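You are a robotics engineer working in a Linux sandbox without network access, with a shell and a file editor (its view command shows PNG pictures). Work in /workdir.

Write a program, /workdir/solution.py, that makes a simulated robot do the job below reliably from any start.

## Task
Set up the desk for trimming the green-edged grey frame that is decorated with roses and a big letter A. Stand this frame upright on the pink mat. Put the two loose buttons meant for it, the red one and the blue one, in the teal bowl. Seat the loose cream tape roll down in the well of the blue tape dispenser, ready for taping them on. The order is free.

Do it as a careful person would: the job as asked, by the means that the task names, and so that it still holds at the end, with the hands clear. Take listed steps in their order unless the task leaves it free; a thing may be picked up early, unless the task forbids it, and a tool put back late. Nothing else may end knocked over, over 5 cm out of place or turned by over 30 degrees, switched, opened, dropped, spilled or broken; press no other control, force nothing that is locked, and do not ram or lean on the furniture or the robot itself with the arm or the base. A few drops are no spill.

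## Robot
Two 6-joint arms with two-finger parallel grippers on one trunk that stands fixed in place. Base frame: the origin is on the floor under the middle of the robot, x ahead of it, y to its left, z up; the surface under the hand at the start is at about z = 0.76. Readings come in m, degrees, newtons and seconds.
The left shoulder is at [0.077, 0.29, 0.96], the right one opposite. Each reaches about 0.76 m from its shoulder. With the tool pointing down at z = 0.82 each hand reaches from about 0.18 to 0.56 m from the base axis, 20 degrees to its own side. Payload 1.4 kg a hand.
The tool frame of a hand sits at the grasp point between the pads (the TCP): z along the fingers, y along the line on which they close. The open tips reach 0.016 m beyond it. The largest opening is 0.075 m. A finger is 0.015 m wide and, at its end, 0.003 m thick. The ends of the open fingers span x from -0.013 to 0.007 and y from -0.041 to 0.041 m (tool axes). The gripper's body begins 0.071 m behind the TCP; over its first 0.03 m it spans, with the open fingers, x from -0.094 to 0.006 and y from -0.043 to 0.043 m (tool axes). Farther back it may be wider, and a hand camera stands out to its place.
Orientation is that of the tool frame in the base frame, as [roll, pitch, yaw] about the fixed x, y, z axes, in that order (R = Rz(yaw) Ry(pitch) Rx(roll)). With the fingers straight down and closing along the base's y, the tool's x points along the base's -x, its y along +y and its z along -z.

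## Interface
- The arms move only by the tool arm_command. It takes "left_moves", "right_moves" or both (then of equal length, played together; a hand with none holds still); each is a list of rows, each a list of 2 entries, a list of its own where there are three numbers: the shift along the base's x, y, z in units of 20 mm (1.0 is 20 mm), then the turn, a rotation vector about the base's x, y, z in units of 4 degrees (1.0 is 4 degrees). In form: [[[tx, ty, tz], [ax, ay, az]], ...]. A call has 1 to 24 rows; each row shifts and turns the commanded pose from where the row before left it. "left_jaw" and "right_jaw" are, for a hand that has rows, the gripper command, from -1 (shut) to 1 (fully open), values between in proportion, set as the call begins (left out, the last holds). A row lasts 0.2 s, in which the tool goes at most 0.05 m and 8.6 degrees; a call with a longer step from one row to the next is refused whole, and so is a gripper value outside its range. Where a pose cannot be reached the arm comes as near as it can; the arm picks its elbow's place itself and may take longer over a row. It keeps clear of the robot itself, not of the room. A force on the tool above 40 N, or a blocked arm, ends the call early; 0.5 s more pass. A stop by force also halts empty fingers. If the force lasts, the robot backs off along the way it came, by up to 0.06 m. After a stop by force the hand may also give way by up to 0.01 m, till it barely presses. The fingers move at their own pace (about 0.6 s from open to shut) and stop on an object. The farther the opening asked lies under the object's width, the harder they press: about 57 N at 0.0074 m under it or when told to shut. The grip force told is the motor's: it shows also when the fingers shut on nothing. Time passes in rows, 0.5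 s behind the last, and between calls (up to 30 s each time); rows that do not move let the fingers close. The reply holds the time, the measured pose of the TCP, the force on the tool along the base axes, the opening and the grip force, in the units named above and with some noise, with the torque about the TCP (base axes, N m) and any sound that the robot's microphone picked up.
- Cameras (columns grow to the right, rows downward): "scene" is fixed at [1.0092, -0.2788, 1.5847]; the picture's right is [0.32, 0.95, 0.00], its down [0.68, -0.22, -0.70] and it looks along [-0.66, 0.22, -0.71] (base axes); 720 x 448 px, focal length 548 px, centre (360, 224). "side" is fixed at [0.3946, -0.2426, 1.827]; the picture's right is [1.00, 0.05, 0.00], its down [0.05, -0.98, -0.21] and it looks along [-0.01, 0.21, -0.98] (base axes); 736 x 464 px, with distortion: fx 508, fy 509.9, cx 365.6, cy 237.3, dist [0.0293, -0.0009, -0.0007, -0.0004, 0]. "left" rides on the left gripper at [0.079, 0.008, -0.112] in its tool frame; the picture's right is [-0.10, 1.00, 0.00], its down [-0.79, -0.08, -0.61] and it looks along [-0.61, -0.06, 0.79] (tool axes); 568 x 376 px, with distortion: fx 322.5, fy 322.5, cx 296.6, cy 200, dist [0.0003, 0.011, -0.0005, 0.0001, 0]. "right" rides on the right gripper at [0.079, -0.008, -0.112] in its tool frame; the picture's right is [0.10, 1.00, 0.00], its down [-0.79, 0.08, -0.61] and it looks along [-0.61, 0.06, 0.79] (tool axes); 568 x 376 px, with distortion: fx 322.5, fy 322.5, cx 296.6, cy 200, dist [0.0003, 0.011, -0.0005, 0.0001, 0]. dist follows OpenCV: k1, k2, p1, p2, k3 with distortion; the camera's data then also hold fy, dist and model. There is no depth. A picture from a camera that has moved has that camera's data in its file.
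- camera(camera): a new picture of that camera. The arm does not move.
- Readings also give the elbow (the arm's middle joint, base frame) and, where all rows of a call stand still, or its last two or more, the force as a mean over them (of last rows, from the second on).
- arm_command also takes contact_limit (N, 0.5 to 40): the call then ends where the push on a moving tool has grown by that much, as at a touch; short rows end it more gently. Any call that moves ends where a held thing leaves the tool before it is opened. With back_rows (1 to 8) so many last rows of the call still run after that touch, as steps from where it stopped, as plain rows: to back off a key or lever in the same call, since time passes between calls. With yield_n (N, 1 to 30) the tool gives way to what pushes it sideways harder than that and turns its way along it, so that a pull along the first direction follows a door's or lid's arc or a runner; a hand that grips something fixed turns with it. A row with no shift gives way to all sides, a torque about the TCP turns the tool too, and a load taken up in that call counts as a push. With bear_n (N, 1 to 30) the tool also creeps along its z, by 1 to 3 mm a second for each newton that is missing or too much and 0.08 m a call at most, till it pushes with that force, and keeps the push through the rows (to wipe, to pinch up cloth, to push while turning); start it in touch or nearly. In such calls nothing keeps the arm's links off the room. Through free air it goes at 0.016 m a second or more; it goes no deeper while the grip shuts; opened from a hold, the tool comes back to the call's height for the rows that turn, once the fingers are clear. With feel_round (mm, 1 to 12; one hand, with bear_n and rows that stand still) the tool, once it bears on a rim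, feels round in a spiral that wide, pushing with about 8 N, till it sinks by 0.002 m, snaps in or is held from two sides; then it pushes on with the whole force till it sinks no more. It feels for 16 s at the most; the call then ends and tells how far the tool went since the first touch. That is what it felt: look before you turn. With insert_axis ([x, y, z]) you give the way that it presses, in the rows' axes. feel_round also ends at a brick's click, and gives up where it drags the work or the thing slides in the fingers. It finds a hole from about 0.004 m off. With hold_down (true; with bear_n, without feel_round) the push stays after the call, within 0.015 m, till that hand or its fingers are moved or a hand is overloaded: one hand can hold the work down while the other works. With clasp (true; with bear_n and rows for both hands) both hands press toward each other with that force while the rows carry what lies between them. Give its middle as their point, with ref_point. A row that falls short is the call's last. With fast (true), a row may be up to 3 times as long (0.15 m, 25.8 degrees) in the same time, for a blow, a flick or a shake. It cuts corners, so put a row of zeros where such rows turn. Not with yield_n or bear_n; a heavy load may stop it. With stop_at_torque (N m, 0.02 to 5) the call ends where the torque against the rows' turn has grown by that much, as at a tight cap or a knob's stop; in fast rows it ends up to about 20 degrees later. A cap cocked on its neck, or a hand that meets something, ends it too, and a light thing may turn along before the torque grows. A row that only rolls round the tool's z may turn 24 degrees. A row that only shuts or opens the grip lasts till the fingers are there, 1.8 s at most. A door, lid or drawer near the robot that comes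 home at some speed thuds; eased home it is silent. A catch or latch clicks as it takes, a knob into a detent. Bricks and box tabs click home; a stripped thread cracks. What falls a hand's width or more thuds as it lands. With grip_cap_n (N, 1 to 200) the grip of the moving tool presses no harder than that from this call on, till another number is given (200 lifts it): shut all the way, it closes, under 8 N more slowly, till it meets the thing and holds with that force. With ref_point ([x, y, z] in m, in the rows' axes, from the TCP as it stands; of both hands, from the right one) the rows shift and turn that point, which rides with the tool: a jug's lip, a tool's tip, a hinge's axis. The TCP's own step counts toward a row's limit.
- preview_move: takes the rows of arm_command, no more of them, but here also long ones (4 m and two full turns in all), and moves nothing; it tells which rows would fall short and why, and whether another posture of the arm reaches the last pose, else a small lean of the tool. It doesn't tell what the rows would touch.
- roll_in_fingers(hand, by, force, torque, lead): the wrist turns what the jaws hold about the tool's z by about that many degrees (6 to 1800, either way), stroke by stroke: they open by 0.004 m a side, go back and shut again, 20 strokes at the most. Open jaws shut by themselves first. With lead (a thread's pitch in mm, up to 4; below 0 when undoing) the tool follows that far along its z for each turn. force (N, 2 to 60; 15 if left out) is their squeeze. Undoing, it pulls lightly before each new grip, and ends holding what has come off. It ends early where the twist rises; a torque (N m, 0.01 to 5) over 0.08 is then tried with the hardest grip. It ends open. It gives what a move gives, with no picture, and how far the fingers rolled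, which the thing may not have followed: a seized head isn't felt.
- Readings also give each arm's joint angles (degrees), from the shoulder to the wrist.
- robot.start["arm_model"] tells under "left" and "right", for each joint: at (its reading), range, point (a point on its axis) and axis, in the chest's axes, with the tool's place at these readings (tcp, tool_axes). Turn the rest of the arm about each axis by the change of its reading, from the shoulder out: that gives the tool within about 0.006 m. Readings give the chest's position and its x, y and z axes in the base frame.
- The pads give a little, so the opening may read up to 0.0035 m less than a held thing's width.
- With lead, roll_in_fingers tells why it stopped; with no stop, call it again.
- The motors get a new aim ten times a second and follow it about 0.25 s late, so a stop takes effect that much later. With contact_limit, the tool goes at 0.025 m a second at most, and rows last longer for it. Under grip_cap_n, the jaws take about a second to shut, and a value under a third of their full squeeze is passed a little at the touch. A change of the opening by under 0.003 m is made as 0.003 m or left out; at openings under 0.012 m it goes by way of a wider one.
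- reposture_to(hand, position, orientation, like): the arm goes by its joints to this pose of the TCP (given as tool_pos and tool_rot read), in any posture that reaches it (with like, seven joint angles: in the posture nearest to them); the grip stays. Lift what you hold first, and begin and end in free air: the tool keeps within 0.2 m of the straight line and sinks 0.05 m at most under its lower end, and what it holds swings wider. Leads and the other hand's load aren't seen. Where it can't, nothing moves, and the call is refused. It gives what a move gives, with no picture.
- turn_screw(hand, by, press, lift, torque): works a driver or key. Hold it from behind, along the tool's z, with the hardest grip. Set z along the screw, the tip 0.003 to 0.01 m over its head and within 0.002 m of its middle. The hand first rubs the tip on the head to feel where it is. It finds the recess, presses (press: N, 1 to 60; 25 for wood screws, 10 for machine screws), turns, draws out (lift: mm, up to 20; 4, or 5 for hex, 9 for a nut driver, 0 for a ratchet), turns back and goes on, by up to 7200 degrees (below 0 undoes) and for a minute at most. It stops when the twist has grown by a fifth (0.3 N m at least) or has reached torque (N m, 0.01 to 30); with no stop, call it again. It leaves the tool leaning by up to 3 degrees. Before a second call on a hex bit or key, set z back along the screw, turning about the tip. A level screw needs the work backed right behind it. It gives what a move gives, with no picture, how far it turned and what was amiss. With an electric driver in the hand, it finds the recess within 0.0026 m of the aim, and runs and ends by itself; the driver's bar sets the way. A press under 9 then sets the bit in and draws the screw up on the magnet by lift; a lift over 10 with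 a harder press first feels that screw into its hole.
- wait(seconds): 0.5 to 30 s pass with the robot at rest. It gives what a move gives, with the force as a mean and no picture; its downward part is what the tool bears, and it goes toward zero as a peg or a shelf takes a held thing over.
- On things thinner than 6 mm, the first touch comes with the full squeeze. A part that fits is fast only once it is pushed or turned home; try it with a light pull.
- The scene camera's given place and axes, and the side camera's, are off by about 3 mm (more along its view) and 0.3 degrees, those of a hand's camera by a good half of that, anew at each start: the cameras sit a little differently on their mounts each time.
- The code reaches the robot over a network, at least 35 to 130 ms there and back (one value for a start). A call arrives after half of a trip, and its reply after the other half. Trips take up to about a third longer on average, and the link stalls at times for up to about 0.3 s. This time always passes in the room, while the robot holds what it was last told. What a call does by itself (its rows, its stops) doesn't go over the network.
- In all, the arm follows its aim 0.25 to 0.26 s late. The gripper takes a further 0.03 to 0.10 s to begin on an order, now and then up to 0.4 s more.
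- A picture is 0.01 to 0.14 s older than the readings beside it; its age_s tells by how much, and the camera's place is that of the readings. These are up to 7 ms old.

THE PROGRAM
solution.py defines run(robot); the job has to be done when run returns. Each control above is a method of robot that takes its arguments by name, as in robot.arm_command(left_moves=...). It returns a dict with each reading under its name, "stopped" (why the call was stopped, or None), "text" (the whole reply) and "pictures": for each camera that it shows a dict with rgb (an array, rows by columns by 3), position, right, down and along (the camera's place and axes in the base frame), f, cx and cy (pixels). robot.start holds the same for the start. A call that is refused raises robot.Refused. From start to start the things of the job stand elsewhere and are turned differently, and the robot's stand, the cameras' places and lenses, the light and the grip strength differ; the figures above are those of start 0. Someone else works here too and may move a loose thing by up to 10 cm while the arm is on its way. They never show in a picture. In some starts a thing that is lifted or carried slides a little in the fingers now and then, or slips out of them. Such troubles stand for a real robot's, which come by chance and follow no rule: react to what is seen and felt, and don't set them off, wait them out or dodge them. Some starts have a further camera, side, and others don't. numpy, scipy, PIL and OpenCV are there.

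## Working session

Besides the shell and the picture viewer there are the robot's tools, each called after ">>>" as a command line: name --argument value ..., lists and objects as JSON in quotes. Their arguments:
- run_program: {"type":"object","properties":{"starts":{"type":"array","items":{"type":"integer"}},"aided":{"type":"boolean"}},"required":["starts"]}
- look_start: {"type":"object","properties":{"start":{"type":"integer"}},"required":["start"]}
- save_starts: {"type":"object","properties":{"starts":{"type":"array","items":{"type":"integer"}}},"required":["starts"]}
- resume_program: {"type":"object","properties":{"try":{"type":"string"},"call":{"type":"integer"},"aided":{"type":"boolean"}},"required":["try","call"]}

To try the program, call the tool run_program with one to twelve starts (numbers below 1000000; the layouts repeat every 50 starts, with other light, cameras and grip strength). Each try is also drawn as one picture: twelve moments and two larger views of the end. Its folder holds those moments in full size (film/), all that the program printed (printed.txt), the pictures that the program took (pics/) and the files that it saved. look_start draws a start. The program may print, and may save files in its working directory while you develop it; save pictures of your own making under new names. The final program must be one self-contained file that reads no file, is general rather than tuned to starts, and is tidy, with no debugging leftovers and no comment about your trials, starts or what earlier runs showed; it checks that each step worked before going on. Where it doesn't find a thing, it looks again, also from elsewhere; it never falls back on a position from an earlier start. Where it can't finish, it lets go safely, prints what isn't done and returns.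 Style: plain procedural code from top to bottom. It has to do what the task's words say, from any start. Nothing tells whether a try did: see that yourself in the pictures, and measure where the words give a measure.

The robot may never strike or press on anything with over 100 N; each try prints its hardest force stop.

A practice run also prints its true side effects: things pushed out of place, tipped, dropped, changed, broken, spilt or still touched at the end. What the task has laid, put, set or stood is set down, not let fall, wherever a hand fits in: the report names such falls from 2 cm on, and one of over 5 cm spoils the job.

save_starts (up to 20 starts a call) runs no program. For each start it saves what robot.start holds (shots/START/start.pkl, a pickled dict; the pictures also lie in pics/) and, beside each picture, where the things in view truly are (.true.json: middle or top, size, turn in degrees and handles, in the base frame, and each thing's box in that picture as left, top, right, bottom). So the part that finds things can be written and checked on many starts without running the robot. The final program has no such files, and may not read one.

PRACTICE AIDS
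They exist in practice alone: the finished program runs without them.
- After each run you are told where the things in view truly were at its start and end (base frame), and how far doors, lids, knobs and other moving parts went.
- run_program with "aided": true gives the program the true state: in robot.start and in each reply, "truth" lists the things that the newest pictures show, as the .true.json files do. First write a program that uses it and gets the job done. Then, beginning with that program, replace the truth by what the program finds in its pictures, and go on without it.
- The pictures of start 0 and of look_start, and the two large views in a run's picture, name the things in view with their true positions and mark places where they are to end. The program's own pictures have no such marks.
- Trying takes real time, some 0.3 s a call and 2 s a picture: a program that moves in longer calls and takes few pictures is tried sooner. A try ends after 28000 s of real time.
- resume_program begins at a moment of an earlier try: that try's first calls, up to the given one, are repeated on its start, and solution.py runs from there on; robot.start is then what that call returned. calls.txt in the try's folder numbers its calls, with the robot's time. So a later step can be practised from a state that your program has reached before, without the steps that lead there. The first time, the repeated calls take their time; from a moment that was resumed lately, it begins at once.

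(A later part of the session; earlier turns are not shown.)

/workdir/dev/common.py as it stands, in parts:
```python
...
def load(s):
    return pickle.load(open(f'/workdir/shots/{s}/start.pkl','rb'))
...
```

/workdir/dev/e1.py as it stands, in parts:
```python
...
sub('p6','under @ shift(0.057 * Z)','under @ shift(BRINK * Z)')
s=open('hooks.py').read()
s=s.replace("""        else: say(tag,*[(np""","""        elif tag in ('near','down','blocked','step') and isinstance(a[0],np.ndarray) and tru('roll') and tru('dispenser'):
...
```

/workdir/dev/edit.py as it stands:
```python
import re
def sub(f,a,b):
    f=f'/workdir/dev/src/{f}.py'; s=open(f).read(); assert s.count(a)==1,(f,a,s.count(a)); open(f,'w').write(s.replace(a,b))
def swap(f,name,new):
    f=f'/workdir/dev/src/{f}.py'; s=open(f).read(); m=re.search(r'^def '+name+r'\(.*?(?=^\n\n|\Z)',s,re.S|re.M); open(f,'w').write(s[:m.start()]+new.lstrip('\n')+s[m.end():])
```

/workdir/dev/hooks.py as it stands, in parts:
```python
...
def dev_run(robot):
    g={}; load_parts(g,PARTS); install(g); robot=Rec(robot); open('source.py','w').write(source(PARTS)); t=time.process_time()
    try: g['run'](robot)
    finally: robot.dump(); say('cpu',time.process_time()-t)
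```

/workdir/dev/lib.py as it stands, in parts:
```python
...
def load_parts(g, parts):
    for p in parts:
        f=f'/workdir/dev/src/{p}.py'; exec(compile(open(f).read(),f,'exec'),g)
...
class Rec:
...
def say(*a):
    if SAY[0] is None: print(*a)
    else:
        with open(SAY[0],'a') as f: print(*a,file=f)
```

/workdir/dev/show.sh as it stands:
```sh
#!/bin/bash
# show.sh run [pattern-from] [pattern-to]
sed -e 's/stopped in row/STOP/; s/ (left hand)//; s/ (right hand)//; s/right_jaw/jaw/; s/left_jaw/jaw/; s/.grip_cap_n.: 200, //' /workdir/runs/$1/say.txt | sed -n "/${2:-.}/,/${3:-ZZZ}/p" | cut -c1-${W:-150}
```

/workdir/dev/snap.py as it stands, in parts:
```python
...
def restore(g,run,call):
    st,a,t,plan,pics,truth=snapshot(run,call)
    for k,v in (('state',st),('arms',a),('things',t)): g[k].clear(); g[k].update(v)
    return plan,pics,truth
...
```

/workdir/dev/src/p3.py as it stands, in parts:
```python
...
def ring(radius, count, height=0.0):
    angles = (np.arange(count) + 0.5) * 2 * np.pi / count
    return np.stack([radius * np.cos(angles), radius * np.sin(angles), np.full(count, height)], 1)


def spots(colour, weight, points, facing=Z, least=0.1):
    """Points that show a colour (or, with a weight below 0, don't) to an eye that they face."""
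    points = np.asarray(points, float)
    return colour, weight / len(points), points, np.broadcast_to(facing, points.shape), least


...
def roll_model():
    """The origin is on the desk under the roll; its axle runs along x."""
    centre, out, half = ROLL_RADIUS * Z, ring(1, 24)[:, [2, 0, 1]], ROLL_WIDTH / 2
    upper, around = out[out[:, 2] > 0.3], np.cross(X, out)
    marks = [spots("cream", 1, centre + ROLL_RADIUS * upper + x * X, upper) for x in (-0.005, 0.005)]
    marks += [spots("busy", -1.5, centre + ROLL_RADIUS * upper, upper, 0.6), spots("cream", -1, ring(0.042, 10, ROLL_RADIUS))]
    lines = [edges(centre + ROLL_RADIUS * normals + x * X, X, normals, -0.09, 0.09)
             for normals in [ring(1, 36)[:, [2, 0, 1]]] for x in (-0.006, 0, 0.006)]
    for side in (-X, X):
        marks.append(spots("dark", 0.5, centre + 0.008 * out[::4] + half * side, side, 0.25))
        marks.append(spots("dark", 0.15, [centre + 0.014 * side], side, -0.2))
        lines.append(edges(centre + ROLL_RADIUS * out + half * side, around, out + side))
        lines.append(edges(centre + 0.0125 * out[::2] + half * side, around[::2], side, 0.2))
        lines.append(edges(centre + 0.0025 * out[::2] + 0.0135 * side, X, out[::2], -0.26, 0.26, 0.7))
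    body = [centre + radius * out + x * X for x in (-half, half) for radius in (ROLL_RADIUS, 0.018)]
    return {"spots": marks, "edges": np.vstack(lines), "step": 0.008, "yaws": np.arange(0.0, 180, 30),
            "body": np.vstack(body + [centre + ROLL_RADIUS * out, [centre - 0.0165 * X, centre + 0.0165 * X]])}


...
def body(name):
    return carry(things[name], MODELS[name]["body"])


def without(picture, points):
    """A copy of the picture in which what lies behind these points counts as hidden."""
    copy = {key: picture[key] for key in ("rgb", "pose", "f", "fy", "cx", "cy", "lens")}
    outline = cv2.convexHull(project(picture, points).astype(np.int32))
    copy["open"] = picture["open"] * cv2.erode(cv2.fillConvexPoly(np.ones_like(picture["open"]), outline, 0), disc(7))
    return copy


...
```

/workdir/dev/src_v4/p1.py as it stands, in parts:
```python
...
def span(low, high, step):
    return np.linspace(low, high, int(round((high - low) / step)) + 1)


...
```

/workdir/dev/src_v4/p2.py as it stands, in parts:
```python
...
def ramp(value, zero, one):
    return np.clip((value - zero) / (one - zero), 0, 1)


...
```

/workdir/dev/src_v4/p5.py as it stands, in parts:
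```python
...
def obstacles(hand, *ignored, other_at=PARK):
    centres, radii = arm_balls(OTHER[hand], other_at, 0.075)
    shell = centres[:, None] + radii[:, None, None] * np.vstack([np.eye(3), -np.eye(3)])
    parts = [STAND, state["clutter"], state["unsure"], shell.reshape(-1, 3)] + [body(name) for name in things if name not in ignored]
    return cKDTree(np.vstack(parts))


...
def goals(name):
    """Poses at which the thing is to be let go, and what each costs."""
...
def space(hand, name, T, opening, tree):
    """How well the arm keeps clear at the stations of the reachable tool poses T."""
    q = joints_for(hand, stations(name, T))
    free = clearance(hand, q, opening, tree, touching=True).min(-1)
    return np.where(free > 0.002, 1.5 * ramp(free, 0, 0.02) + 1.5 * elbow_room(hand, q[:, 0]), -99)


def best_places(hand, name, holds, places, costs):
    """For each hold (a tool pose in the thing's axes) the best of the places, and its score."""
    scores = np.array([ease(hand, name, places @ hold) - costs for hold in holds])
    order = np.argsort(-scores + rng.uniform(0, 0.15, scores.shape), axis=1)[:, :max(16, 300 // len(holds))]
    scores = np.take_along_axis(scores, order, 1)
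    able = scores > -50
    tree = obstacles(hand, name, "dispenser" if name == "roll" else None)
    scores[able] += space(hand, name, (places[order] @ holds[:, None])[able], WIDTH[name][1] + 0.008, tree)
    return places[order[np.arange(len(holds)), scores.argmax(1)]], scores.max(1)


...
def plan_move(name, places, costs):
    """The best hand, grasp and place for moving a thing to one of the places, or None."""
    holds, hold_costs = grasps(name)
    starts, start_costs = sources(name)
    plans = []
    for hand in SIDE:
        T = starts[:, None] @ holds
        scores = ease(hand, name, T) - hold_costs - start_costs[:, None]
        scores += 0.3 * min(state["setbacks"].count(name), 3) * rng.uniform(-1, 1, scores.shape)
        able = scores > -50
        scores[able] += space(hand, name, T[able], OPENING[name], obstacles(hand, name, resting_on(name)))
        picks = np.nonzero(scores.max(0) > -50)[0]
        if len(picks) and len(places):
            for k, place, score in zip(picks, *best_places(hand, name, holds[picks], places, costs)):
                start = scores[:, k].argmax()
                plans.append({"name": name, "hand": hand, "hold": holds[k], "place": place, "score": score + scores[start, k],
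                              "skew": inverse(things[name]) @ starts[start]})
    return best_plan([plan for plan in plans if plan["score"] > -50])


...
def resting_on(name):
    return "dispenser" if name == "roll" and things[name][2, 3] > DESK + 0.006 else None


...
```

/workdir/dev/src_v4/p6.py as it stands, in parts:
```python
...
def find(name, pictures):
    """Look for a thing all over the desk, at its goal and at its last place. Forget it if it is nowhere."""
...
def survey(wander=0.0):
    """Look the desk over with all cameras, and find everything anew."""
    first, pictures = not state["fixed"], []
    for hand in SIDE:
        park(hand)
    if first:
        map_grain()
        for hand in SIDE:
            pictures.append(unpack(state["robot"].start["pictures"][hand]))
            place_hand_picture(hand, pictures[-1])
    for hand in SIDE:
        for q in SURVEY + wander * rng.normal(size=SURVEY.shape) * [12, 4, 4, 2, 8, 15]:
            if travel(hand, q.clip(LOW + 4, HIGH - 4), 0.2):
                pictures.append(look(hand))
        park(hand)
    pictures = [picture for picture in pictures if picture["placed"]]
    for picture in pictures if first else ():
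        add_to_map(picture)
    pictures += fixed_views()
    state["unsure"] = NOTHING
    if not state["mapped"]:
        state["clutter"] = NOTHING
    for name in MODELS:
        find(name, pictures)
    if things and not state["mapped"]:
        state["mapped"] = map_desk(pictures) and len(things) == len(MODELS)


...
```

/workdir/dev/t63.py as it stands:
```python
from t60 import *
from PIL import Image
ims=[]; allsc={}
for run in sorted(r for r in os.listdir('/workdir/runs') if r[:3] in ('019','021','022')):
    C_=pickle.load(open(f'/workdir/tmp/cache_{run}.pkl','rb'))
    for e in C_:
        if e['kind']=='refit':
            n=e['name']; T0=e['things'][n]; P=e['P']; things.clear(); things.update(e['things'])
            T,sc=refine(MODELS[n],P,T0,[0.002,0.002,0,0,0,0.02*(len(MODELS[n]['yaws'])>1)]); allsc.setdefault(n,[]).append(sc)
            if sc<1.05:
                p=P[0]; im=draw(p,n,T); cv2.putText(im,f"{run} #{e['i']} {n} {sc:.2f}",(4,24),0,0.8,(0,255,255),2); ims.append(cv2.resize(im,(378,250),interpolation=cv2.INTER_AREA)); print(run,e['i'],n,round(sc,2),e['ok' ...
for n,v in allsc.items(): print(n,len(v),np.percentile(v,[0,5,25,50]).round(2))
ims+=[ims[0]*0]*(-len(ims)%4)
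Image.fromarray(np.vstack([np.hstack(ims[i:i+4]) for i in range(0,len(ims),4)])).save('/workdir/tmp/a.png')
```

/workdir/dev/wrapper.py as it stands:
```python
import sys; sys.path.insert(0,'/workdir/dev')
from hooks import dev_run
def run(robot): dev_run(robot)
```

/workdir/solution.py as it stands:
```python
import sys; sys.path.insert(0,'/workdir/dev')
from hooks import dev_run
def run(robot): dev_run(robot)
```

View /workdir/tmp/a.png

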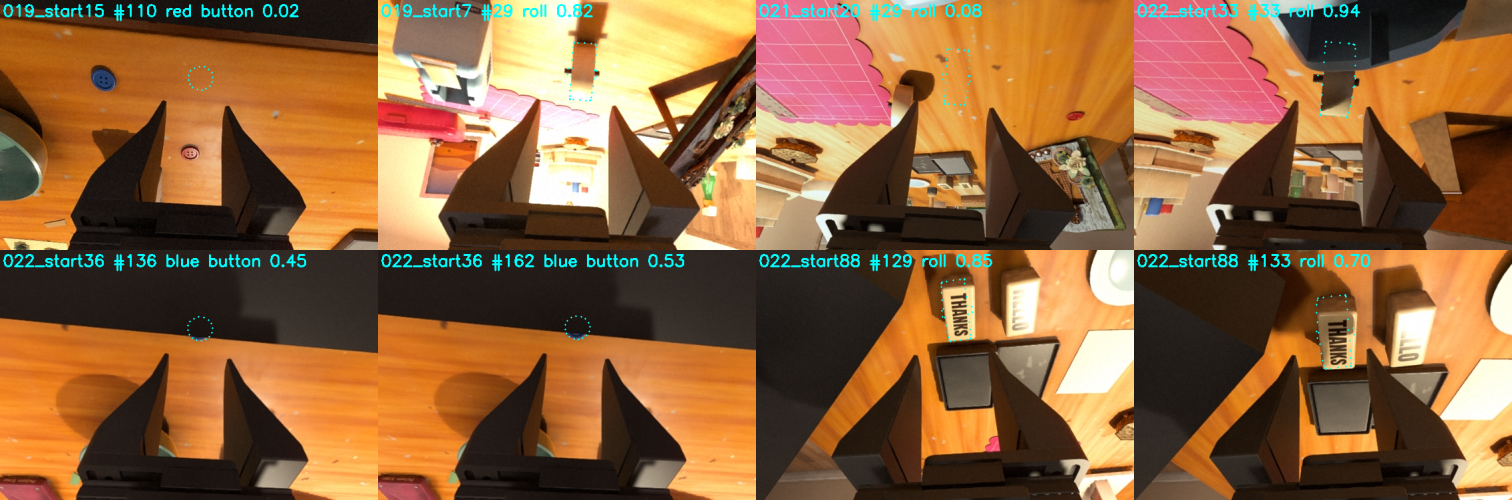

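```bash
cd /workdir/dev; python3 - <<'EOF'
from edit import *
sub('p3','''    marks += [spots("busy", -1.5, centre + ROLL_RADIUS * upper, upper, 0.6), spots("cream", -1, ring(0.042, 10, ROLL_RADIUS))]
''','''    marks += [spots("busy", -1, centre + ROLL_RADIUS * upper + x * X, upper, 0.6) for x in (-0.002, 0.002)]
    marks.append(spots("cream", -1, ring(0.042, 10, ROLL_RADIUS)))
''')
sub('p6','''    for name in MODELS:
        find(name, pictures)
''','''    find("frame", pictures)
    unhidden = [without(picture, body("frame")) for picture in pictures] if "frame" in things else pictures
    for name in list(MODELS)[1:]:
        find(name, unhidden)
''')
sub('p5','''def best_places(''','''def blindness(hand, T, tree):
    """From 0 to 1: how much is in the way of the hand's camera as the tool comes up to the poses T."""
    eyes, targets = (T @ BACK @ arms[hand]["mount"])[:, None, :3, 3], T[:, None, :3, 3]
    sight = eyes + span(0, 0.75, 0.075)[:, None] * (targets - eyes)
    return ramp(tree.query(sight, distance_upper_bound=0.03)[0].min(-1), 0.028, 0.014)


def best_places(''')
sub('p5','''        scores[able] += space(hand, name, T[able], OPENING[name], obstacles(hand, name, resting_on(name)))
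''','''        tree = obstacles(hand, name, resting_on(name))
        scores[able] += space(hand, name, T[able], OPENING[name], tree) - blindness(hand, T[able], tree)
''')
EOF
python3 t63.py; cat > t64.py <<'EOF'
from snap import *
load_parts(globals(),['p1','p2','p3','p4','p5','p6'])
plan,pics,truth=restore(globals(),'022_start36',128)
for k in range(3):
    p=plan_move('blue button',*goals('blue button')); T=things['blue button']@p['skew']@p['hold']
    print(p['hand'],round(p['score'],1),(T@BACK@arms[p['hand']]['mount'])[:3,3],blindness(p['hand'],T[None],obstacles(p['hand'],'blue button')))
T=things['blue button']@plan['skew']@plan['hold']; print('old',plan['name'],(T@BACK@arms[plan['hand']]['mount'])[:3,3],blindness(plan['hand'],T[None],obstacles(plan['hand'],'blue button')))
EOF
python3 t64.py
```

```text
019_start15 110 red button 0.02 False
019_start7 29 roll 0.82 False
021_start20 29 roll 0.08 False
022_start33 33 roll 0.94 True
022_start36 136 blue button 0.45 False
022_start36 162 blue button 0.53 False
022_start88 129 roll 0.74 True
022_start88 133 roll 0.59 True
roll 80 [0.08 0.93 1.29 1.42]
dispenser 37 [1.14 1.17 1.23 1.28]
frame 108 [1.06 1.17 1.31 1.44]
red button 77 [0.02 1.16 1.67 1.87]
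bowl 68 [1.6  1.73 1.85 1.9 ]
blue button 75 [0.45 1.59 2.06 2.11]
right 6.9 [ 0.168 -0.126  0.957] [0.001]
right 6.9 [ 0.168 -0.126  0.957] [0.001]
right 6.9 [ 0.168 -0.126  0.957] [0.001]
old blue button [ 0.121 -0.108  0.944] [1.]
```

```bash
cd /workdir/dev; python3 - <<'EOF'
s=open('hooks.py').read()
s=s.replace('''PARTS=['p1\'''','''def inject(g,robot,names):
    """practice only: open the fingers once in mid-carry, then shut them again, as if the thing had slipped"""
    state=g['state']; left=set(names); r=np.random.default_rng(int(abs(robot.start['left_tool_pos'][0])*1e4)+len(names))
    send0,travel0=g['send'],g['travel']; armed=[None]
    def travel(hand,*a,**k):
        name=state['held'].get(hand,(None,))[0]
        if name in left: left.discard(name); armed[0]=name
        return travel0(hand,*a,**k)
    def send(hand,aims,**o):
        if armed[0] is None: return send0(hand,aims,**o)
        name,armed[0]=armed[0],None; k=int(r.uniform(0.05,0.7)*len(aims))+1; w=g['gap'](hand)+0.006
        ok=send0(hand,aims[:k]); say('INJECT',name,'at',g['tool'](hand)[:3,3])
        return ok and send0(hand,aims[k:],**{hand+'_jaw':w/0.0375-1}) and send0(hand,aims[[-1,-1]],**{hand+'_jaw':-1.0})
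    g['travel'],g['send']=travel,send
PARTS=['p1\'''')
s=s.replace("robot=Rec(robot); open(","robot=Rec(robot)\n    if os.path.exists('/workdir/dev/inject.txt'): inject(g,robot,open('/workdir/dev/inject.txt').read().strip().split(','))\n    open(")
open('hooks.py','w').write(s)
EOF
echo "roll,red button" > inject.txt; cp wrapper.py ../solution.py; tail -5 hooks.py
```

```text
    g={}; load_parts(g,PARTS); install(g); robot=Rec(robot)
    if os.path.exists('/workdir/dev/inject.txt'): inject(g,robot,open('/workdir/dev/inject.txt').read().strip().split(','))
    open('source.py','w').write(source(PARTS)); t=time.process_time()
    try: g['run'](robot)
    finally: robot.dump(); say('cpu',time.process_time()-t)
```

>>> run_program --starts '[51,52,53,54,55,56]' --aided true

```text
start 51: the program ran to its end; ended at 680 s after 286 calls; force stops 0; side effects: button on the floor; picture: runs/023_start51/film.png
truly, at the start (base frame, m): decorated letter frame middle [0.425, 0.214, 0.829], turned -179.0 degrees; pink craft mat middle [0.658, 0.0, 0.761], turned -103.0 degrees; button middle [0.348, 0.126, 0.762], turned -154.0 degrees; bead bowl middle [0.402, -0.335, 0.783], turned 166.0 degrees; button middle [0.295, -0.116, 0.762], turned -7.0 degrees; tape roll middle [0.414, 0.086, 0.785], turned -14.0 degrees; tape dispenser well top [0.457, -0.06, 0.77], turned -90.0 degrees; tape strip middle [0.415, -0.06, 0.816], turned -90.0 degrees; tape dispenser middle [0.45, -0.06, 0.788], turned -90.0 degrees; chipboard scrap middle [0.54, -0.201, 0.761], turned -65.0 degrees; rubber stamp middle [0.55, 0.44, 0.774], turned -90.0 degrees; frame strut middle [0.43, 0.167, 0.8], turned to 59.5 degrees (shut 0.0, open 60.0); middle desk drawer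 middle [0.431, 0.0, 0.653], slid to 0.0 (shut 0.0, open 0.32); wooden plaque middle [0.565, 0.56, 0.766], turned -87.0 degrees; chipboard scrap middle [0.532, -0.33, 0.761], turned -20.0 degrees; hole press lever middle [0.566, -0.41, 0.895], turned to -0.0 degrees (shut 0.0, open 30.0)
truly, at the end (base frame, m): decorated letter frame middle [0.63, 0.021, 0.831], turned 143.0 degrees; pink craft mat middle [0.661, -0.002, 0.761], turned -104.0 degrees; bead bowl middle [0.402, -0.335, 0.783], turned 166.0 degrees; button middle [0.404, -0.339, 0.769], turned 11.0 degrees; tape dispenser well top [0.457, -0.06, 0.77], turned -90.0 degrees; hole press lever middle [0.566, -0.41, 0.895], turned to -0.0 degrees (shut 0.0, open 30.0); embosser crank middle [0.543, -0.69, 0.872], turned to 0.0 degrees (shut 0.0, open 720.0)
truly, parts that move: frame strut turns from 0 (shut) to 60 (open) degrees: 59.5 at the start, 58.9 to 59.9 on the way, 58.9 at the end; middle desk drawer slides from 0 (shut) to 320 (open) mm: 0 at the start, 0 to 0 on the way, 0 at the end; hole press lever turns from 0 (shut) to 30 (open) degrees: -0 at the start, -0 to -0 on the way, -0 at the end; embosser crank turns from 0 (shut) to 720 (open) degrees: 0 at the start, 0 to 0 on the way, 0 at the end; hole press pin slides from 0 (shut) to 22 (open) mm: -0 at the start, -0 to -0 on the way, -0 at the end; pencil box lid turns from 0 (shut) to 100 (open) degrees: -0 at the start, -0 to -0 on the way, -0 at the end; right desk drawer slides from 0 (shut) to 320 (open) mm: 0 at the start, 0 to 0 on the way, 0 at the end
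Not done: the tape roll is not seated in the dispenser; the red button is not in the bowl.

start 52: the program ran to its end; ended at 755 s after 331 calls; force stops 0; side effects: tape roll on the floor; picture: runs/023_start52/film.png
truly, at the start (base frame, m): decorated letter frame middle [0.373, 0.295, 0.829], turned 98.0 degrees; pink craft mat middle [0.658, 0.05, 0.761], turned -103.0 degrees; button middle [0.333, 0.194, 0.762], turned -176.0 degrees; bead bowl middle [0.343, -0.201, 0.783], turned -89.0 degrees; button middle [0.346, 0.032, 0.762], turned 117.0 degrees; tape roll middle [0.41, 0.075, 0.785], turned 41.0 degrees; tape dispenser well top [0.457, -0.01, 0.77], turned -90.0 degrees; tape strip middle [0.415, -0.01, 0.816], turned -90.0 degrees; tape dispenser middle [0.45, -0.01, 0.788], turned -90.0 degrees; frame strut middle [0.327, 0.285, 0.8], turned to 59.5 degrees (shut 0.0, open 60.0); chipboard scrap middle [0.54, -0.151, 0.761], turned -65.0 degrees; rubber stamp middle [0.55, 0.49, 0.774], turned -90.0 degrees; middle desk drawer middle [0.431, 0.05, 0.653], slid to 0.0 (shut 0.0, open 0.32); left desk drawer middle [0.432, 0.6, 0.653], slid to 0.0 (shut 0.0, open 0.32); chipboard scrap middle [0.532, -0.28, 0.761], turned -20.0 degrees; wooden plaque middle [0.565, 0.61, 0.766], turned -87.0 degrees
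truly, at the end (base frame, m): decorated letter frame middle [0.66, 0.102, 0.831], turned 81.0 degrees; pink craft mat middle [0.658, 0.05, 0.761], turned -103.0 degrees; button middle [0.344, -0.198, 0.769], turned -127.0 degrees; bead bowl middle [0.343, -0.201, 0.783], turned -89.0 degrees; button middle [0.345, -0.204, 0.772], turned -80.0 degrees; tape dispenser well top [0.457, -0.01, 0.77], turned -90.0 degrees; embosser crank middle [0.543, -0.64, 0.872], turned to 0.0 degrees (shut 0.0, open 720.0); hole press lever middle [0.566, -0.36, 0.895], turned to -0.0 degrees (shut 0.0, open 30.0)
truly, parts that move: frame strut turns from 0 (shut) to 60 (open) degrees: 59.5 at the start, 59.5 to 59.9 on the way, 59.7 at the end; middle desk drawer slides from 0 (shut) to 320 (open) mm: 0 at the start, 0 to 0 on the way, 0 at the end; left desk drawer slides from 0 (shut) to 320 (open) mm: 0 at the start, 0 to 0 on the way, 0 at the end; hole press lever turns from 0 (shut) to 30 (open) degrees: -0 at the start, -0 to -0 on the way, -0 at the end; embosser crank turns from 0 (shut) to 720 (open) degrees: 0 at the start, 0 to 0 on the way, 0 at the end; hole press pin slides from 0 (shut) to 22 (open) mm: -0 at the start, -0 to -0 on the way, -0 at the end; pencil box lid turns from 0 (shut) to 100 (open) degrees: -0 at the start, -0 to -0 on the way, -0 at the end; embosser bed slides from 0 (shut) to 120 (open) mm: 0 at the start, 0 to 0 on the way, 0 at the end
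Not done: the tape roll is not seated in the dispenser.

start 53: the program ran to its end; ended at 723 s after 305 calls; force stops 0; side effects: button was dropped, not set down; button was let fall 5 cm into its place; picture: runs/023_start53/film.png
truly, at the start (base frame, m): decorated letter frame middle [0.412, 0.291, 0.829], turned 154.0 degrees; pink craft mat middle [0.708, 0.05, 0.761], turned -103.0 degrees; button middle [0.542, 0.126, 0.762], turned -169.0 degrees; bead bowl middle [0.413, -0.233, 0.783], turned 122.0 degrees; button middle [0.34, 0.041, 0.762], turned -178.0 degrees; tape roll middle [0.444, 0.123, 0.785], turned 152.0 degrees; tape dispenser well top [0.507, -0.01, 0.77], turned -90.0 degrees; frame strut middle [0.394, 0.247, 0.8], turned to 59.5 degrees (shut 0.0, open 60.0); tape strip middle [0.465, -0.01, 0.816], turned -90.0 degrees; tape dispenser middle [0.5, -0.01, 0.788], turned -90.0 degrees; middle desk drawer middle [0.481, 0.05, 0.653], slid to 0.0 (shut 0.0, open 0.32); chipboard scrap middle [0.59, -0.151, 0.761], turned -65.0 degrees
truly, at the end (base frame, m): decorated letter frame middle [0.674, 0.073, 0.831], turned 141.0 degrees; pink craft mat middle [0.708, 0.05, 0.761], turned -103.0 degrees; button middle [0.537, 0.108, 0.762], turned -173.0 degrees; bead bowl middle [0.413, -0.233, 0.783], turned 122.0 degrees; button middle [0.411, -0.233, 0.769], turned 93.0 degrees; tape dispenser well top [0.507, -0.01, 0.77], turned -90.0 degrees
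truly, parts that move: frame strut turns from 0 (shut) to 60 (open) degrees: 59.5 at the start, 59.5 to 59.9 on the way, 59.8 at the end; middle desk drawer slides from 0 (shut) to 320 (open) mm: 0 at the start, 0 to 0 on the way, 0 at the end; hole press lever turns from 0 (shut) to 30 (open) degrees: -0 at the start, -0 to -0 on the way, -0 at the end; hole press pin slides from 0 (shut) to 22 (open) mm: -0 at the start, -0 to -0 on the way, -0 at the end; embosser crank turns from 0 (shut) to 720 (open) degrees: 0 at the start, 0 to 0 on the way, 0 at the end; left desk drawer slides from 0 (shut) to 320 (open) mm: 0 at the start, 0 to 0 on the way, 0 at the end
Not done: the tape roll is not seated in the dispenser; the red button is not in the bowl.

start 54: the program ran to its end; ended at 705 s after 301 calls; force stops 0; side effects: button was dropped, not set down; button was let fall 6 cm into its place; picture: runs/023_start54/film.png
truly, at the start (base frame, m): decorated letter frame middle [0.444, 0.298, 0.829], turned 5.0 degrees; pink craft mat middle [0.708, 0.0, 0.761], turned -103.0 degrees; button middle [0.364, 0.187, 0.762], turned -71.0 degrees; bead bowl middle [0.485, -0.264, 0.783], turned -107.0 degrees; button middle [0.358, -0.088, 0.762], turned 49.0 degrees; tape roll middle [0.434, 0.071, 0.785], turned 157.0 degrees; tape dispenser well top [0.507, -0.06, 0.77], turned -90.0 degrees; tape strip middle [0.465, -0.06, 0.816], turned -90.0 degrees; frame strut middle [0.436, 0.345, 0.8], turned to 59.5 degrees (shut 0.0, open 60.0); tape dispenser middle [0.5, -0.06, 0.788], turned -90.0 degrees; chipboard scrap middle [0.59, -0.201, 0.761], turned -65.0 degrees; middle desk drawer middle [0.481, 0.0, 0.653], slid to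 0.0 (shut 0.0, open 0.32); rubber stamp middle [0.6, 0.44, 0.774], turned -90.0 degrees; left desk drawer middle [0.482, 0.55, 0.653], slid to 0.0 (shut 0.0, open 0.32); chipboard scrap middle [0.582, -0.33, 0.761], turned -20.0 degrees; wooden plaque middle [0.615, 0.56, 0.766], turned -87.0 degrees
truly, at the end (base frame, m): decorated letter frame middle [0.684, 0.028, 0.831], turned 11.0 degrees; pink craft mat middle [0.708, 0.0, 0.761], turned -103.0 degrees; button middle [0.498, -0.021, 0.762], turned -98.0 degrees; bead bowl middle [0.485, -0.264, 0.783], turned -107.0 degrees; button middle [0.484, -0.267, 0.769], turned 33.0 degrees; tape dispenser well top [0.507, -0.06, 0.77], turned -90.0 degrees
truly, parts that move: frame strut turns from 0 (shut) to 60 (open) degrees: 59.5 at the start, 59.5 to 59.9 on the way, 59.8 at the end; middle desk drawer slides from 0 (shut) to 320 (open) mm: 0 at the start, 0 to 0 on the way, 0 at the end; left desk drawer slides from 0 (shut) to 320 (open) mm: 0 at the start, 0 to 0 on the way, 0 at the end; hole press lever turns from 0 (shut) to 30 (open) degrees: -0 at the start, -0 to -0 on the way, -0 at the end; hole press pin slides from 0 (shut) to 22 (open) mm: -0 at the start, -0 to -0 on the way, -0 at the end; trinket box lid turns from 0 (shut) to 105 (open) degrees: -0 at the start, -0 to -0 on the way, -0 at the end
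Not done: the tape roll is not seated in the dispenser; the red button is not in the bowl.

start 55: the program ran to its end; ended at 582 s after 305 calls; force stops 0; side effects: none; picture: runs/023_start55/film.png
truly, at the start (base frame, m): decorated letter frame middle [0.486, 0.263, 0.829], turned 19.0 degrees; pink craft mat middle [0.758, -0.1, 0.761], turned -103.0 degrees; button middle [0.398, -0.047, 0.762], turned -172.0 degrees; bead bowl middle [0.416, -0.298, 0.783], turned 6.0 degrees; button middle [0.426, -0.121, 0.762], turned -30.0 degrees; tape roll middle [0.535, 0.003, 0.785], turned -48.0 degrees; tape dispenser well top [0.557, -0.16, 0.77], turned -90.0 degrees; frame strut middle [0.466, 0.306, 0.8], turned to 59.5 degrees (shut 0.0, open 60.0); tape strip middle [0.515, -0.16, 0.816], turned -90.0 degrees; tape dispenser middle [0.55, -0.16, 0.788], turned -90.0 degrees; left desk drawer middle [0.532, 0.45, 0.653], slid to 0.0 (shut 0.0, open 0.32); rubber stamp middle [0.65, 0.34, 0.774], turned -90.0 degrees; wooden plaque middle [0.665, 0.46, 0.766], turned -87.0 degrees
truly, at the end (base frame, m): decorated letter frame middle [0.737, -0.052, 0.83], turned 6.0 degrees; pink craft mat middle [0.758, -0.1, 0.761], turned -103.0 degrees; bead bowl middle [0.416, -0.298, 0.783], turned 6.0 degrees; button middle [0.417, -0.3, 0.772], turned -91.0 degrees; tape roll middle [0.558, -0.16, 0.795], turned -90.0 degrees; tape dispenser well top [0.557, -0.16, 0.77], turned -90.0 degrees
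truly, parts that move: frame strut turns from 0 (shut) to 60 (open) degrees: 59.5 at the start, 59.5 to 59.9 on the way, 59.9 at the end; left desk drawer slides from 0 (shut) to 320 (open) mm: 0 at the start, 0 to 0 on the way, 0 at the end; hole press lever turns from 0 (shut) to 30 (open) degrees: -0 at the start, -0 to -0 on the way, -0 at the end; middle desk drawer slides from 0 (shut) to 320 (open) mm: 0 at the start, 0 to 0 on the way, 0 at the end; trinket box lid turns from 0 (shut) to 105 (open) degrees: -0 at the start, -0 to -0 on the way, -0 at the end; hole press pin slides from 0 (shut) to 22 (open) mm: -0 at the start, -0 to -0 on the way, -0 at the end
Not done: the red button is not in the bowl.

start 56: the program ran to its end; ended at 703 s after 297 calls; force stops 0; side effects: button was dropped, not set down; button was let fall 7 cm into its place; picture: runs/023_start56/film.png
truly, at the start (base frame, m): decorated letter frame middle [0.414, 0.386, 0.829], turned 13.0 degrees; pink craft mat middle [0.708, 0.05, 0.761], turned -103.0 degrees; button middle [0.442, 0.237, 0.762], turned 107.0 degrees; bead bowl middle [0.399, -0.204, 0.783], turned 141.0 degrees; button middle [0.43, -0.087, 0.762], turned 66.0 degrees; tape roll middle [0.49, 0.114, 0.785], turned 159.0 degrees; tape dispenser well top [0.507, -0.01, 0.77], turned -90.0 degrees; frame strut middle [0.4, 0.431, 0.8], turned to 59.5 degrees (shut 0.0, open 60.0); tape strip middle [0.465, -0.01, 0.816], turned -90.0 degrees; tape dispenser middle [0.5, -0.01, 0.788], turned -90.0 degrees; chipboard scrap middle [0.59, -0.151, 0.761], turned -65.0 degrees; middle desk drawer middle [0.481, 0.05, 0.653], slid to 0.0 (shut 0.0, open 0.32); rubber stamp middle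 [0.6, 0.49, 0.774], turned -90.0 degrees; left desk drawer middle [0.482, 0.6, 0.653], slid to 0.0 (shut 0.0, open 0.32); chipboard scrap middle [0.582, -0.28, 0.761], turned -20.0 degrees
truly, at the end (base frame, m): decorated letter frame middle [0.706, 0.101, 0.831], turned 70.0 degrees; pink craft mat middle [0.708, 0.05, 0.761], turned -103.0 degrees; button middle [0.477, -0.054, 0.762], turned 85.0 degrees; bead bowl middle [0.399, -0.204, 0.783], turned 141.0 degrees; button middle [0.4, -0.205, 0.769], turned 67.0 degrees; tape dispenser well top [0.507, -0.01, 0.77], turned -90.0 degrees
truly, parts that move: frame strut turns from 0 (shut) to 60 (open) degrees: 59.5 at the start, 59.5 to 59.9 on the way, 59.7 at the end; middle desk drawer slides from 0 (shut) to 320 (open) mm: 0 at the start, 0 to 0 on the way, 0 at the end; left desk drawer slides from 0 (shut) to 320 (open) mm: 0 at the start, 0 to 0 on the way, 0 at the end; hole press lever turns from 0 (shut) to 30 (open) degrees: -0 at the start, -0 to -0 on the way, -0 at the end; hole press pin slides from 0 (shut) to 22 (open) mm: -0 at the start, -0 to -0 on the way, -0 at the end; pencil box lid turns from 0 (shut) to 100 (open) degrees: -0 at the start, -0 to -0 on the way, -0 at the end; embosser crank turns from 0 (shut) to 720 (open) degrees: 0 at the start, 0 to 0 on the way, 0 at the end
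Not done: the tape roll is not seated in the dispenser; the red button is not in the bowl.
```

```bash
cd /workdir/dev; for s in 51 52 53 54 55 56; do echo "== $s"; ./show.sh 023_start$s | grep -E 'INJECT|PLAN|find (roll|red)|setback|FAILED|thud|in bowl|left the' | sed -E 's/ q \[.*//; s/skew.*//' | cut -c1-125 | uniq | head -24; done
```

```text
== 51
find roll [406.7  86.9 785.5] yaw -14 err [-7.3  0.9  0.5] 0.2 [1.65 0.16]
find red button [339.8 127.1 762. ] yaw 0 err [-8.2  1.1  0. ] [ 1.57 -0.02]
PLAN roll right final 7.7 place [ 0.451 -0.06   0.781] 
INJECT roll at [0.409 0.062 0.865]
  #40 t=94.1 r n=18 {'jaw': -0.35733333333333317} [0.454, -0.0555, 0.8791] F [-5.8, -3.2, -1.0] gap 0.0241 0.1  ['thud, thud'
setback
find roll [547.9 523.4 785.5] yaw 9 [0.97 0.17]
find red button [ 862.6 -350.8  762. ] yaw 0 err [ 567.6 -234.8    0. ] [0.75 0.04 0.33]
find roll [547.4 523.3 785.5] yaw 10 [0.84 0.27]
find red button [ 715.5 -320.1  762. ] yaw 0 err [ 420.5 -204.1    0. ] [0.61 0.18]
PLAN frame right final 6.7 place [0.62  0.02  0.762] 
setback
find roll [547.7 524.  785.5] yaw 8 [1.01 0.15]
find red button [ 862.6 -350.9  762. ] yaw 0 err [ 567.6 -234.9    0. ] [0.71 0.06]
find roll [ 228.4 -415.   785.5] yaw 4 [0.79 0.29]
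find red button [ 715.5 -320.2  762. ] yaw 0 err [ 420.5 -204.2    0. ] [0.66 0.12]
PLAN frame right final 6.8 place [0.62  0.02  0.762] 
find roll [547.7 523.7 785.5] yaw 8 [0.99 0.25]
find red button [573.6  49.  762. ] yaw 0 err [278.6 165.    0. ] [1.26 0.06]
find roll [ 225.8 -307.1  785.5] yaw 1 [0.79 0.29]
find red button [573.   48.3 762. ] yaw 0 err [278.  164.3   0. ] [1.18 0.1  1.6 ]
PLAN blue button right final 7.1 place [ 0.394 -0.335  0.776] 
in bowl blue button [ 398.  -341.1  769. ] yaw 0 err [-6.  -2.1  0. ] [2.04]
find roll [ 736.  -405.9  785.5] yaw -1 [0.81 0.26]
== 52
find roll [409.3  89.5 785.5] yaw 41 err [-0.7 14.5  0.5] -0.0 [1.58 0.1 ]
find red button [330.7 211.1 762. ] yaw 0 err [-2.3 17.1  0. ] [ 1.59 -0.07]
PLAN roll left final 7.8 place [0.458 0.003 0.781] 
setback
PLAN roll left final 7.9 place [0.458 0.003 0.781] 
INJECT roll at [0.449 0.019 0.898]
setback
  #46 t=100.3 l n=2 {'jaw': 0.28} [0.463, -0.0078, 0.8701] F [-3.0, 2.9, -0.1] gap 0.0481 0.0  ['thud']
find roll [ 840.7 -529.2  785.5] yaw 30 [0.77 0.22]
find red button [343.4 204.5 762. ] yaw 0 err [10.4 10.5  0. ] [ 0.59 -0.07  1.28]
find roll [ 834.4 -530.8  785.5] yaw 15 [0.85 0.33]
find red button [339.8 204.8 762. ] yaw 0 err [ 6.8 10.8  0. ] [ 0.56 -0.02  1.01]
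PLAN frame left final 7.0 place [0.66  0.116 0.762] 
find roll [ 838.6 -530.7  785.5] yaw 29 [0.77 0.17]
find red button [330.8 211.1 762. ] yaw 0 err [-2.2 17.1  0. ] [ 1.55 -0.09]
find roll [ 832.6 -534.7  785.5] yaw 2 [0.86 0.12]
find red button [330.6 210.9 762. ] yaw 0 err [-2.4 16.9  0. ] [ 1.52 -0.05  1.97]
PLAN red button right final 6.7 place [ 0.34  -0.195  0.776] 
INJECT red button at [0.311 0.18  0.822]
setback
find roll [ 834.6 -533.8  785.5] yaw 3 [0.86 0.22]
find red button [309.6 179.9 762. ] yaw 0 err [-2.4 16.9  0. ] [ 1.52 -0.06]
find roll [ 834.2 -536.   785.5] yaw 2 [1.12 0.22]
find red button [309.3 179.6 762. ] yaw 0 err [-2.7 16.6  0. ] [ 1.57 -0.05  2.02]
== 53
find roll [450.7 126.9 785.5] yaw -27 err [6.7 3.9 0.5] 0.6 [1.49 0.11]
find red button [547.1 129.4 762. ] yaw 0 err [5.1 3.4 0. ] [1.29 0.14]
PLAN roll right final 7.7 place [ 0.513 -0.006  0.781] 
INJECT roll at [0.451 0.102 0.869]
setback
find roll [ 753.7 -340.1  785.5] yaw 81 [0.84 0.1 ]
find red button [547.2 129.  762. ] yaw 0 err [5.2 3.  0. ] [1.32 0.16 1.77]
find roll [ 687.2 -507.3  785.5] yaw 100 [1.04 0.09]
find red button [546.9 129.1 762. ] yaw 0 err [4.9 3.1 0. ] [1.35 0.15 1.8 ]
PLAN frame right final 6.2 place [0.676 0.076 0.762] 
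find roll [ 753.2 -340.1  785.5] yaw 80 [0.84 0.1 ]
find red button [546.9 129.1 762. ] yaw 0 err [4.9 3.1 0. ] [1.36 0.19 1.74]
find roll [ 688.5 -487.6  785.5] yaw 75 [0.83 0.09]
find red button [546.8 128.6 762. ] yaw 0 err [4.8 2.6 0. ] [1.48 0.16 1.73]
PLAN red button left final 6.0 place [ 0.418 -0.229  0.776] 
INJECT red button at [0.541 0.108 0.832]
setback
find roll [ 691.2 -505.7  785.5] yaw 96 [0.8  0.07]
find red button [624.2  72.1 762. ] yaw 0 err [ 87.2 -35.9   0. ] [1.41 0.16]
find roll [799.3 -38.9 785.5] yaw 97 [0.72 0.25]
find red button [624.2  71.2 762. ] yaw 0 err [ 87.2 -36.8   0. ] [1.4  0.21 1.87]
PLAN blue button right final 7.1 place [ 0.418 -0.229  0.776] 
in bowl blue button [ 416.5 -228.1  769. ] yaw 0 err [5.5 4.9 0. ] [1.98]
find roll [ 691.5 -505.7  785.5] yaw 96 [0.81 0.09]
== 54
find roll [429.1  75.8 785.5] yaw 158 err [-4.9  4.8  0.5] 1.3 [1.67 0.2 ]
find red button [357.  191.7 762. ] yaw 0 err [-7.   4.7  0. ] [ 1.57 -0.05]
PLAN roll right final 7.8 place [ 0.504 -0.056  0.781] 
setback
PLAN roll right final 7.7 place [ 0.504 -0.056  0.781] 
INJECT roll at [ 0.48  -0.028  0.893]
setback
find roll [585.4 530.  785.5] yaw -3 [0.93 0.19]
find red button [357.2 191.7 762. ] yaw 0 err [-6.8  4.7  0. ] [ 1.6  -0.05  2.05]
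find roll [585.4 529.5 785.5] yaw -4 [0.99 0.22]
find red button [357.1 191.  762. ] yaw 0 err [-6.9  4.   0. ] [ 1.55 -0.01  2.  ]
PLAN frame left final 6.5 place [0.676 0.036 0.762] 
find roll [586.3 528.9 785.5] yaw -2 [0.82 0.26]
find red button [357.2 191.6 762. ] yaw 0 err [-6.8  4.6  0. ] [ 1.6  -0.03  2.05]
find roll [ 744.  -170.6  785.5] yaw -16 [0.9  0.22]
find red button [357.5 191.7 762. ] yaw 0 err [-6.5  4.7  0. ] [ 1.54 -0.    1.99]
PLAN red button right final 6.1 place [ 0.481 -0.262  0.776] 
INJECT red button at [ 0.475 -0.006  0.854]
setback
find roll [585.7 529.2 785.5] yaw -2 [0.8  0.24]
find red button [621.8  55.4 762. ] yaw 0 err [123.8  76.4   0. ] [ 1.28 -0.05]
find roll [586.5 528.2 785.5] yaw 177 [0.89 0.21]
find red button [621.9  56.6 762. ] yaw 0 err [123.9  77.6   0. ] [1.18 0.   1.59]
PLAN blue button right final 7.1 place [ 0.482 -0.262  0.776] 
== 55
find roll [540.6   5.7 785.5] yaw 133 err [5.6 2.7 0.5] 1.1 [1.33 0.19]
find red button [402.8 -45.4 762. ] yaw 0 err [4.8 1.6 0. ] [1.32 0.02]
PLAN roll right final 7.7 place [ 0.563 -0.158  0.781] 
INJECT roll at [ 0.548 -0.097  0.89 ]
setback
find roll [552.4 -92.1 785.5] yaw 107 err [ 6.4  1.9 -0.5] -0.6 [1.21 0.19]
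find red button [403.1 -45.5 762. ] yaw 0 err [5.1 1.5 0. ] [1.39 0.03 1.85]
PLAN roll right final 6.7 place [ 0.563 -0.158  0.781] 
PLAN frame left final 5.1 place [ 0.74  -0.044  0.762] 
PLAN red button right final 7.1 place [ 0.421 -0.297  0.776] 
INJECT red button at [ 0.427 -0.235  0.853]
setback
find roll [ 563.9 -157.7  794.6] yaw 90 err [ 5.9  2.3 -0.4] -0.1 [0.65 1.87]
find red button [ 436.  -189.7  762. ] yaw 0 err [6.  2.3 0. ] [1.57 0.04]
PLAN red button right final 7.3 place [ 0.422 -0.297  0.776] 
in bowl red button [ 423.5 -296.2  769. ] yaw 0 err [6.5 1.8 0. ] [1.97]
PLAN blue button right final 7.0 place [ 0.421 -0.297  0.776] 
in bowl blue button [ 424.2 -297.7  769. ] yaw 0 err [7.2 0.3 0. ] [1.7]
find roll [ 563.7 -157.7  794.4] yaw 90 err [ 5.7  2.3 -0.6] -0.1 [0.67 1.89]
find red button [689.8 -16.1 762. ] yaw 0 err [272.8 281.9  -7. ] [1.42 1.24]
find roll [ 564.4 -157.5  795.8] yaw 90 err [6.4 2.5 0.8] 0.1 [0.66 1.93]
find red button [687.9 -17.6 762. ] yaw 0 err [270.9 282.4 -10. ] [1.53 0.54 1.98]
find roll [ 563.3 -157.8  795.1] yaw 90 err [5.3 2.2 0.1] 0.2 [0.69 1.81]
find red button [690. -15. 762.] yaw 0 err [273. 283.  -7.] [1.47 0.55 1.9 ]
== 56
find roll [474.2 124.5 785.5] yaw 161 err [-15.8  10.5   0.5] 1.5 [1.71 0.01]
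find red button [424.4 248.7 762. ] yaw 0 err [-17.6  11.7   0. ] [1.62 0.02]
PLAN roll right final 7.7 place [ 0.492 -0.001  0.781] 
INJECT roll at [0.476 0.063 0.908]
  #40 t=94.9 r n=12 {'jaw': -0.36} [0.5071, 0.009, 0.8925] F [-7.4, -6.8, -1.1] gap 0.0241 0.0  ['thud']
setback
find roll [ 862.8 -528.4  785.5] yaw 12 [ 0.92 -0.01]
find red button [424.5 248.7 762. ] yaw 0 err [-17.5  11.7   0. ] [1.54 0.03 1.99]
find roll [ 865.2 -533.4  785.5] yaw 16 [0.99 0.14]
find red button [424.4 248.8 762. ] yaw 0 err [-17.6  11.8   0. ] [1.55 0.01 2.  ]
PLAN frame left final 7.2 place [0.692 0.116 0.762] 
find roll [ 863.5 -528.6  785.5] yaw 12 [ 0.85 -0.01]
find red button [424.5 248.6 762. ] yaw 0 err [-17.5  11.6   0. ] [1.53 0.03 1.98]
find roll [ 863.9 -528.4  785.5] yaw 16 [0.91 0.01]
find red button [424.4 248.6 762. ] yaw 0 err [-17.6  11.6   0. ] [1.55 0.05 2.  ]
PLAN red button left final 6.5 place [ 0.381 -0.199  0.776] 
INJECT red button at [ 0.452 -0.039  0.854]
setback
find roll [ 864.9 -532.2  785.5] yaw 6 [0.85 0.  ]
find red button [619.7 142.  762. ] yaw 0 err [142.7 196.    0. ] [1.1  0.03]
find roll [ 864.5 -530.1  785.5] yaw 14 [1.04 0.03]
find red button [612.2 110.4 762. ] yaw 0 err [135.2 164.4   0. ] [1.12 0.06]
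PLAN blue button right final 6.9 place [ 0.382 -0.199  0.776] 
in bowl blue button [ 382.6 -197.8  769. ] yaw 0 err [-17.4   7.2   0. ] [1.73]
```

View /workdir/runs/023_start53/film.png

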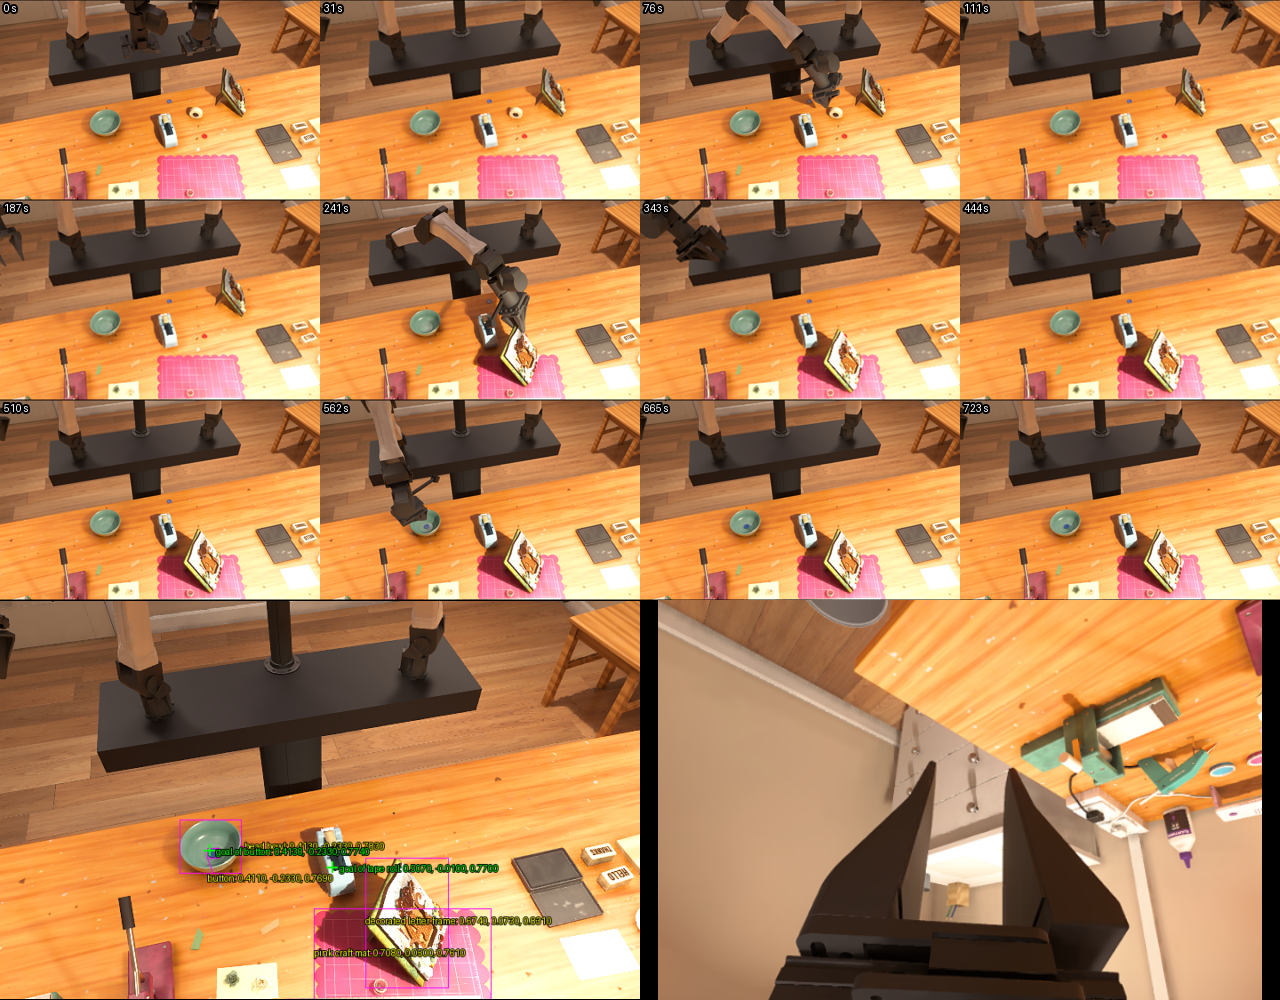

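```bash
cd /workdir/dev; cat > t65.py <<'EOF'
from lib import *
from PIL import Image
ims=[]
for run in sys.argv[1:]:
    start,log=pickle.load(open(f'/workdir/runs/{run}/log.pkl','rb')); last=None; side=[]
    for i,(n,kw,r) in enumerate(log):
        for t in r.get('truth') or []:
            if t['name']=='tape roll':
                c=tuple(np.round(t['centre'],3))
                if c!=last: print(run,i+1,round(r['time'],1),c,t.get('yaw'),t.get('size')); last=c
        if n=='camera' and kw['camera']=='side' and r['time']>100: side.append(r['pictures']['side']['rgb'])
    ims.append(np.asarray(side[0]))
ims+=[ims[0]*0]*(len(ims)%2)
Image.fromarray(np.vstack([np.hstack(ims[i:i+2]) for i in range(0,len(ims),2)])).save('/workdir/tmp/a.png')
EOF
python3 t65.py 023_start51 023_start53 023_start54 023_start56; for s in 53 54; do ./show.sh 023_start$s 'took roll' setback; done; grep -l -E 'left the|leaves' ../runs/*/say.txt ../runs/*/calls.txt 2>/dev/null | head
```

```text
023_start51 1 3.1 (np.float64(0.414), np.float64(0.086), np.float64(0.785)) -14.0 [0.033, 0.051, 0.051]
took roll right
  #39 t=91.6 r n=9  [0.4379, 0.1168, 0.8603] F [-0.3, -0.4, -2.3] gap 0.018 54.8  
  #40 t=93.5 r n=3  [0.4446, 0.1035, 0.8743] F [-5.3, -5.7, -3.2] gap 0.018 54.9  
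INJECT roll at [0.451 0.102 0.869]
  #41 t=97.0 r n=15 {'jaw': -0.36} [0.5049, -0.0054, 0.8842] F [-7.3, -4.7, -0.8] gap 0.024 0.1  
  #42 t=98.2 r n=2 {'jaw': -1.0} [0.5053, -0.0056, 0.8843] F [-2.3, 0.8, 0.8] gap 0.0 42.2  
setback
took roll right
  #44 t=97.0 r n=8  [0.3648, 0.1139, 0.8617] F [-0.3, 0.4, -1.8] gap 0.0181 52.1  
  #45 t=100.3 r n=9  [0.4881, -0.0397, 0.8907] F [-0.1, 0.5, -2.0] gap 0.0181 51.6  
INJECT roll at [ 0.48  -0.028  0.893]
  #46 t=101.6 r n=4 {'jaw': -0.35733333333333317} [0.5088, -0.0649, 0.8803] F [-1.5, -0.5, 0.4] gap 0.024 0.0  
  #47 t=102.8 r n=2 {'jaw': -1.0} [0.5089, -0.0652, 0.8796] F [-1.6, -1.6, 0.9] gap 0.0 39.7  
setback
../runs/009_start4/say.txt
../runs/018_start38/say.txtTraceback (most recent call last):
  File "/workdir/dev/t65.py", line 11, in <module>
    if n=='camera' and kw['camera']=='side' and r['time']>100: side.append(r['pictures']['side']['rgb'])
                                                ~^^^^^^^^
KeyError: 'time'
```

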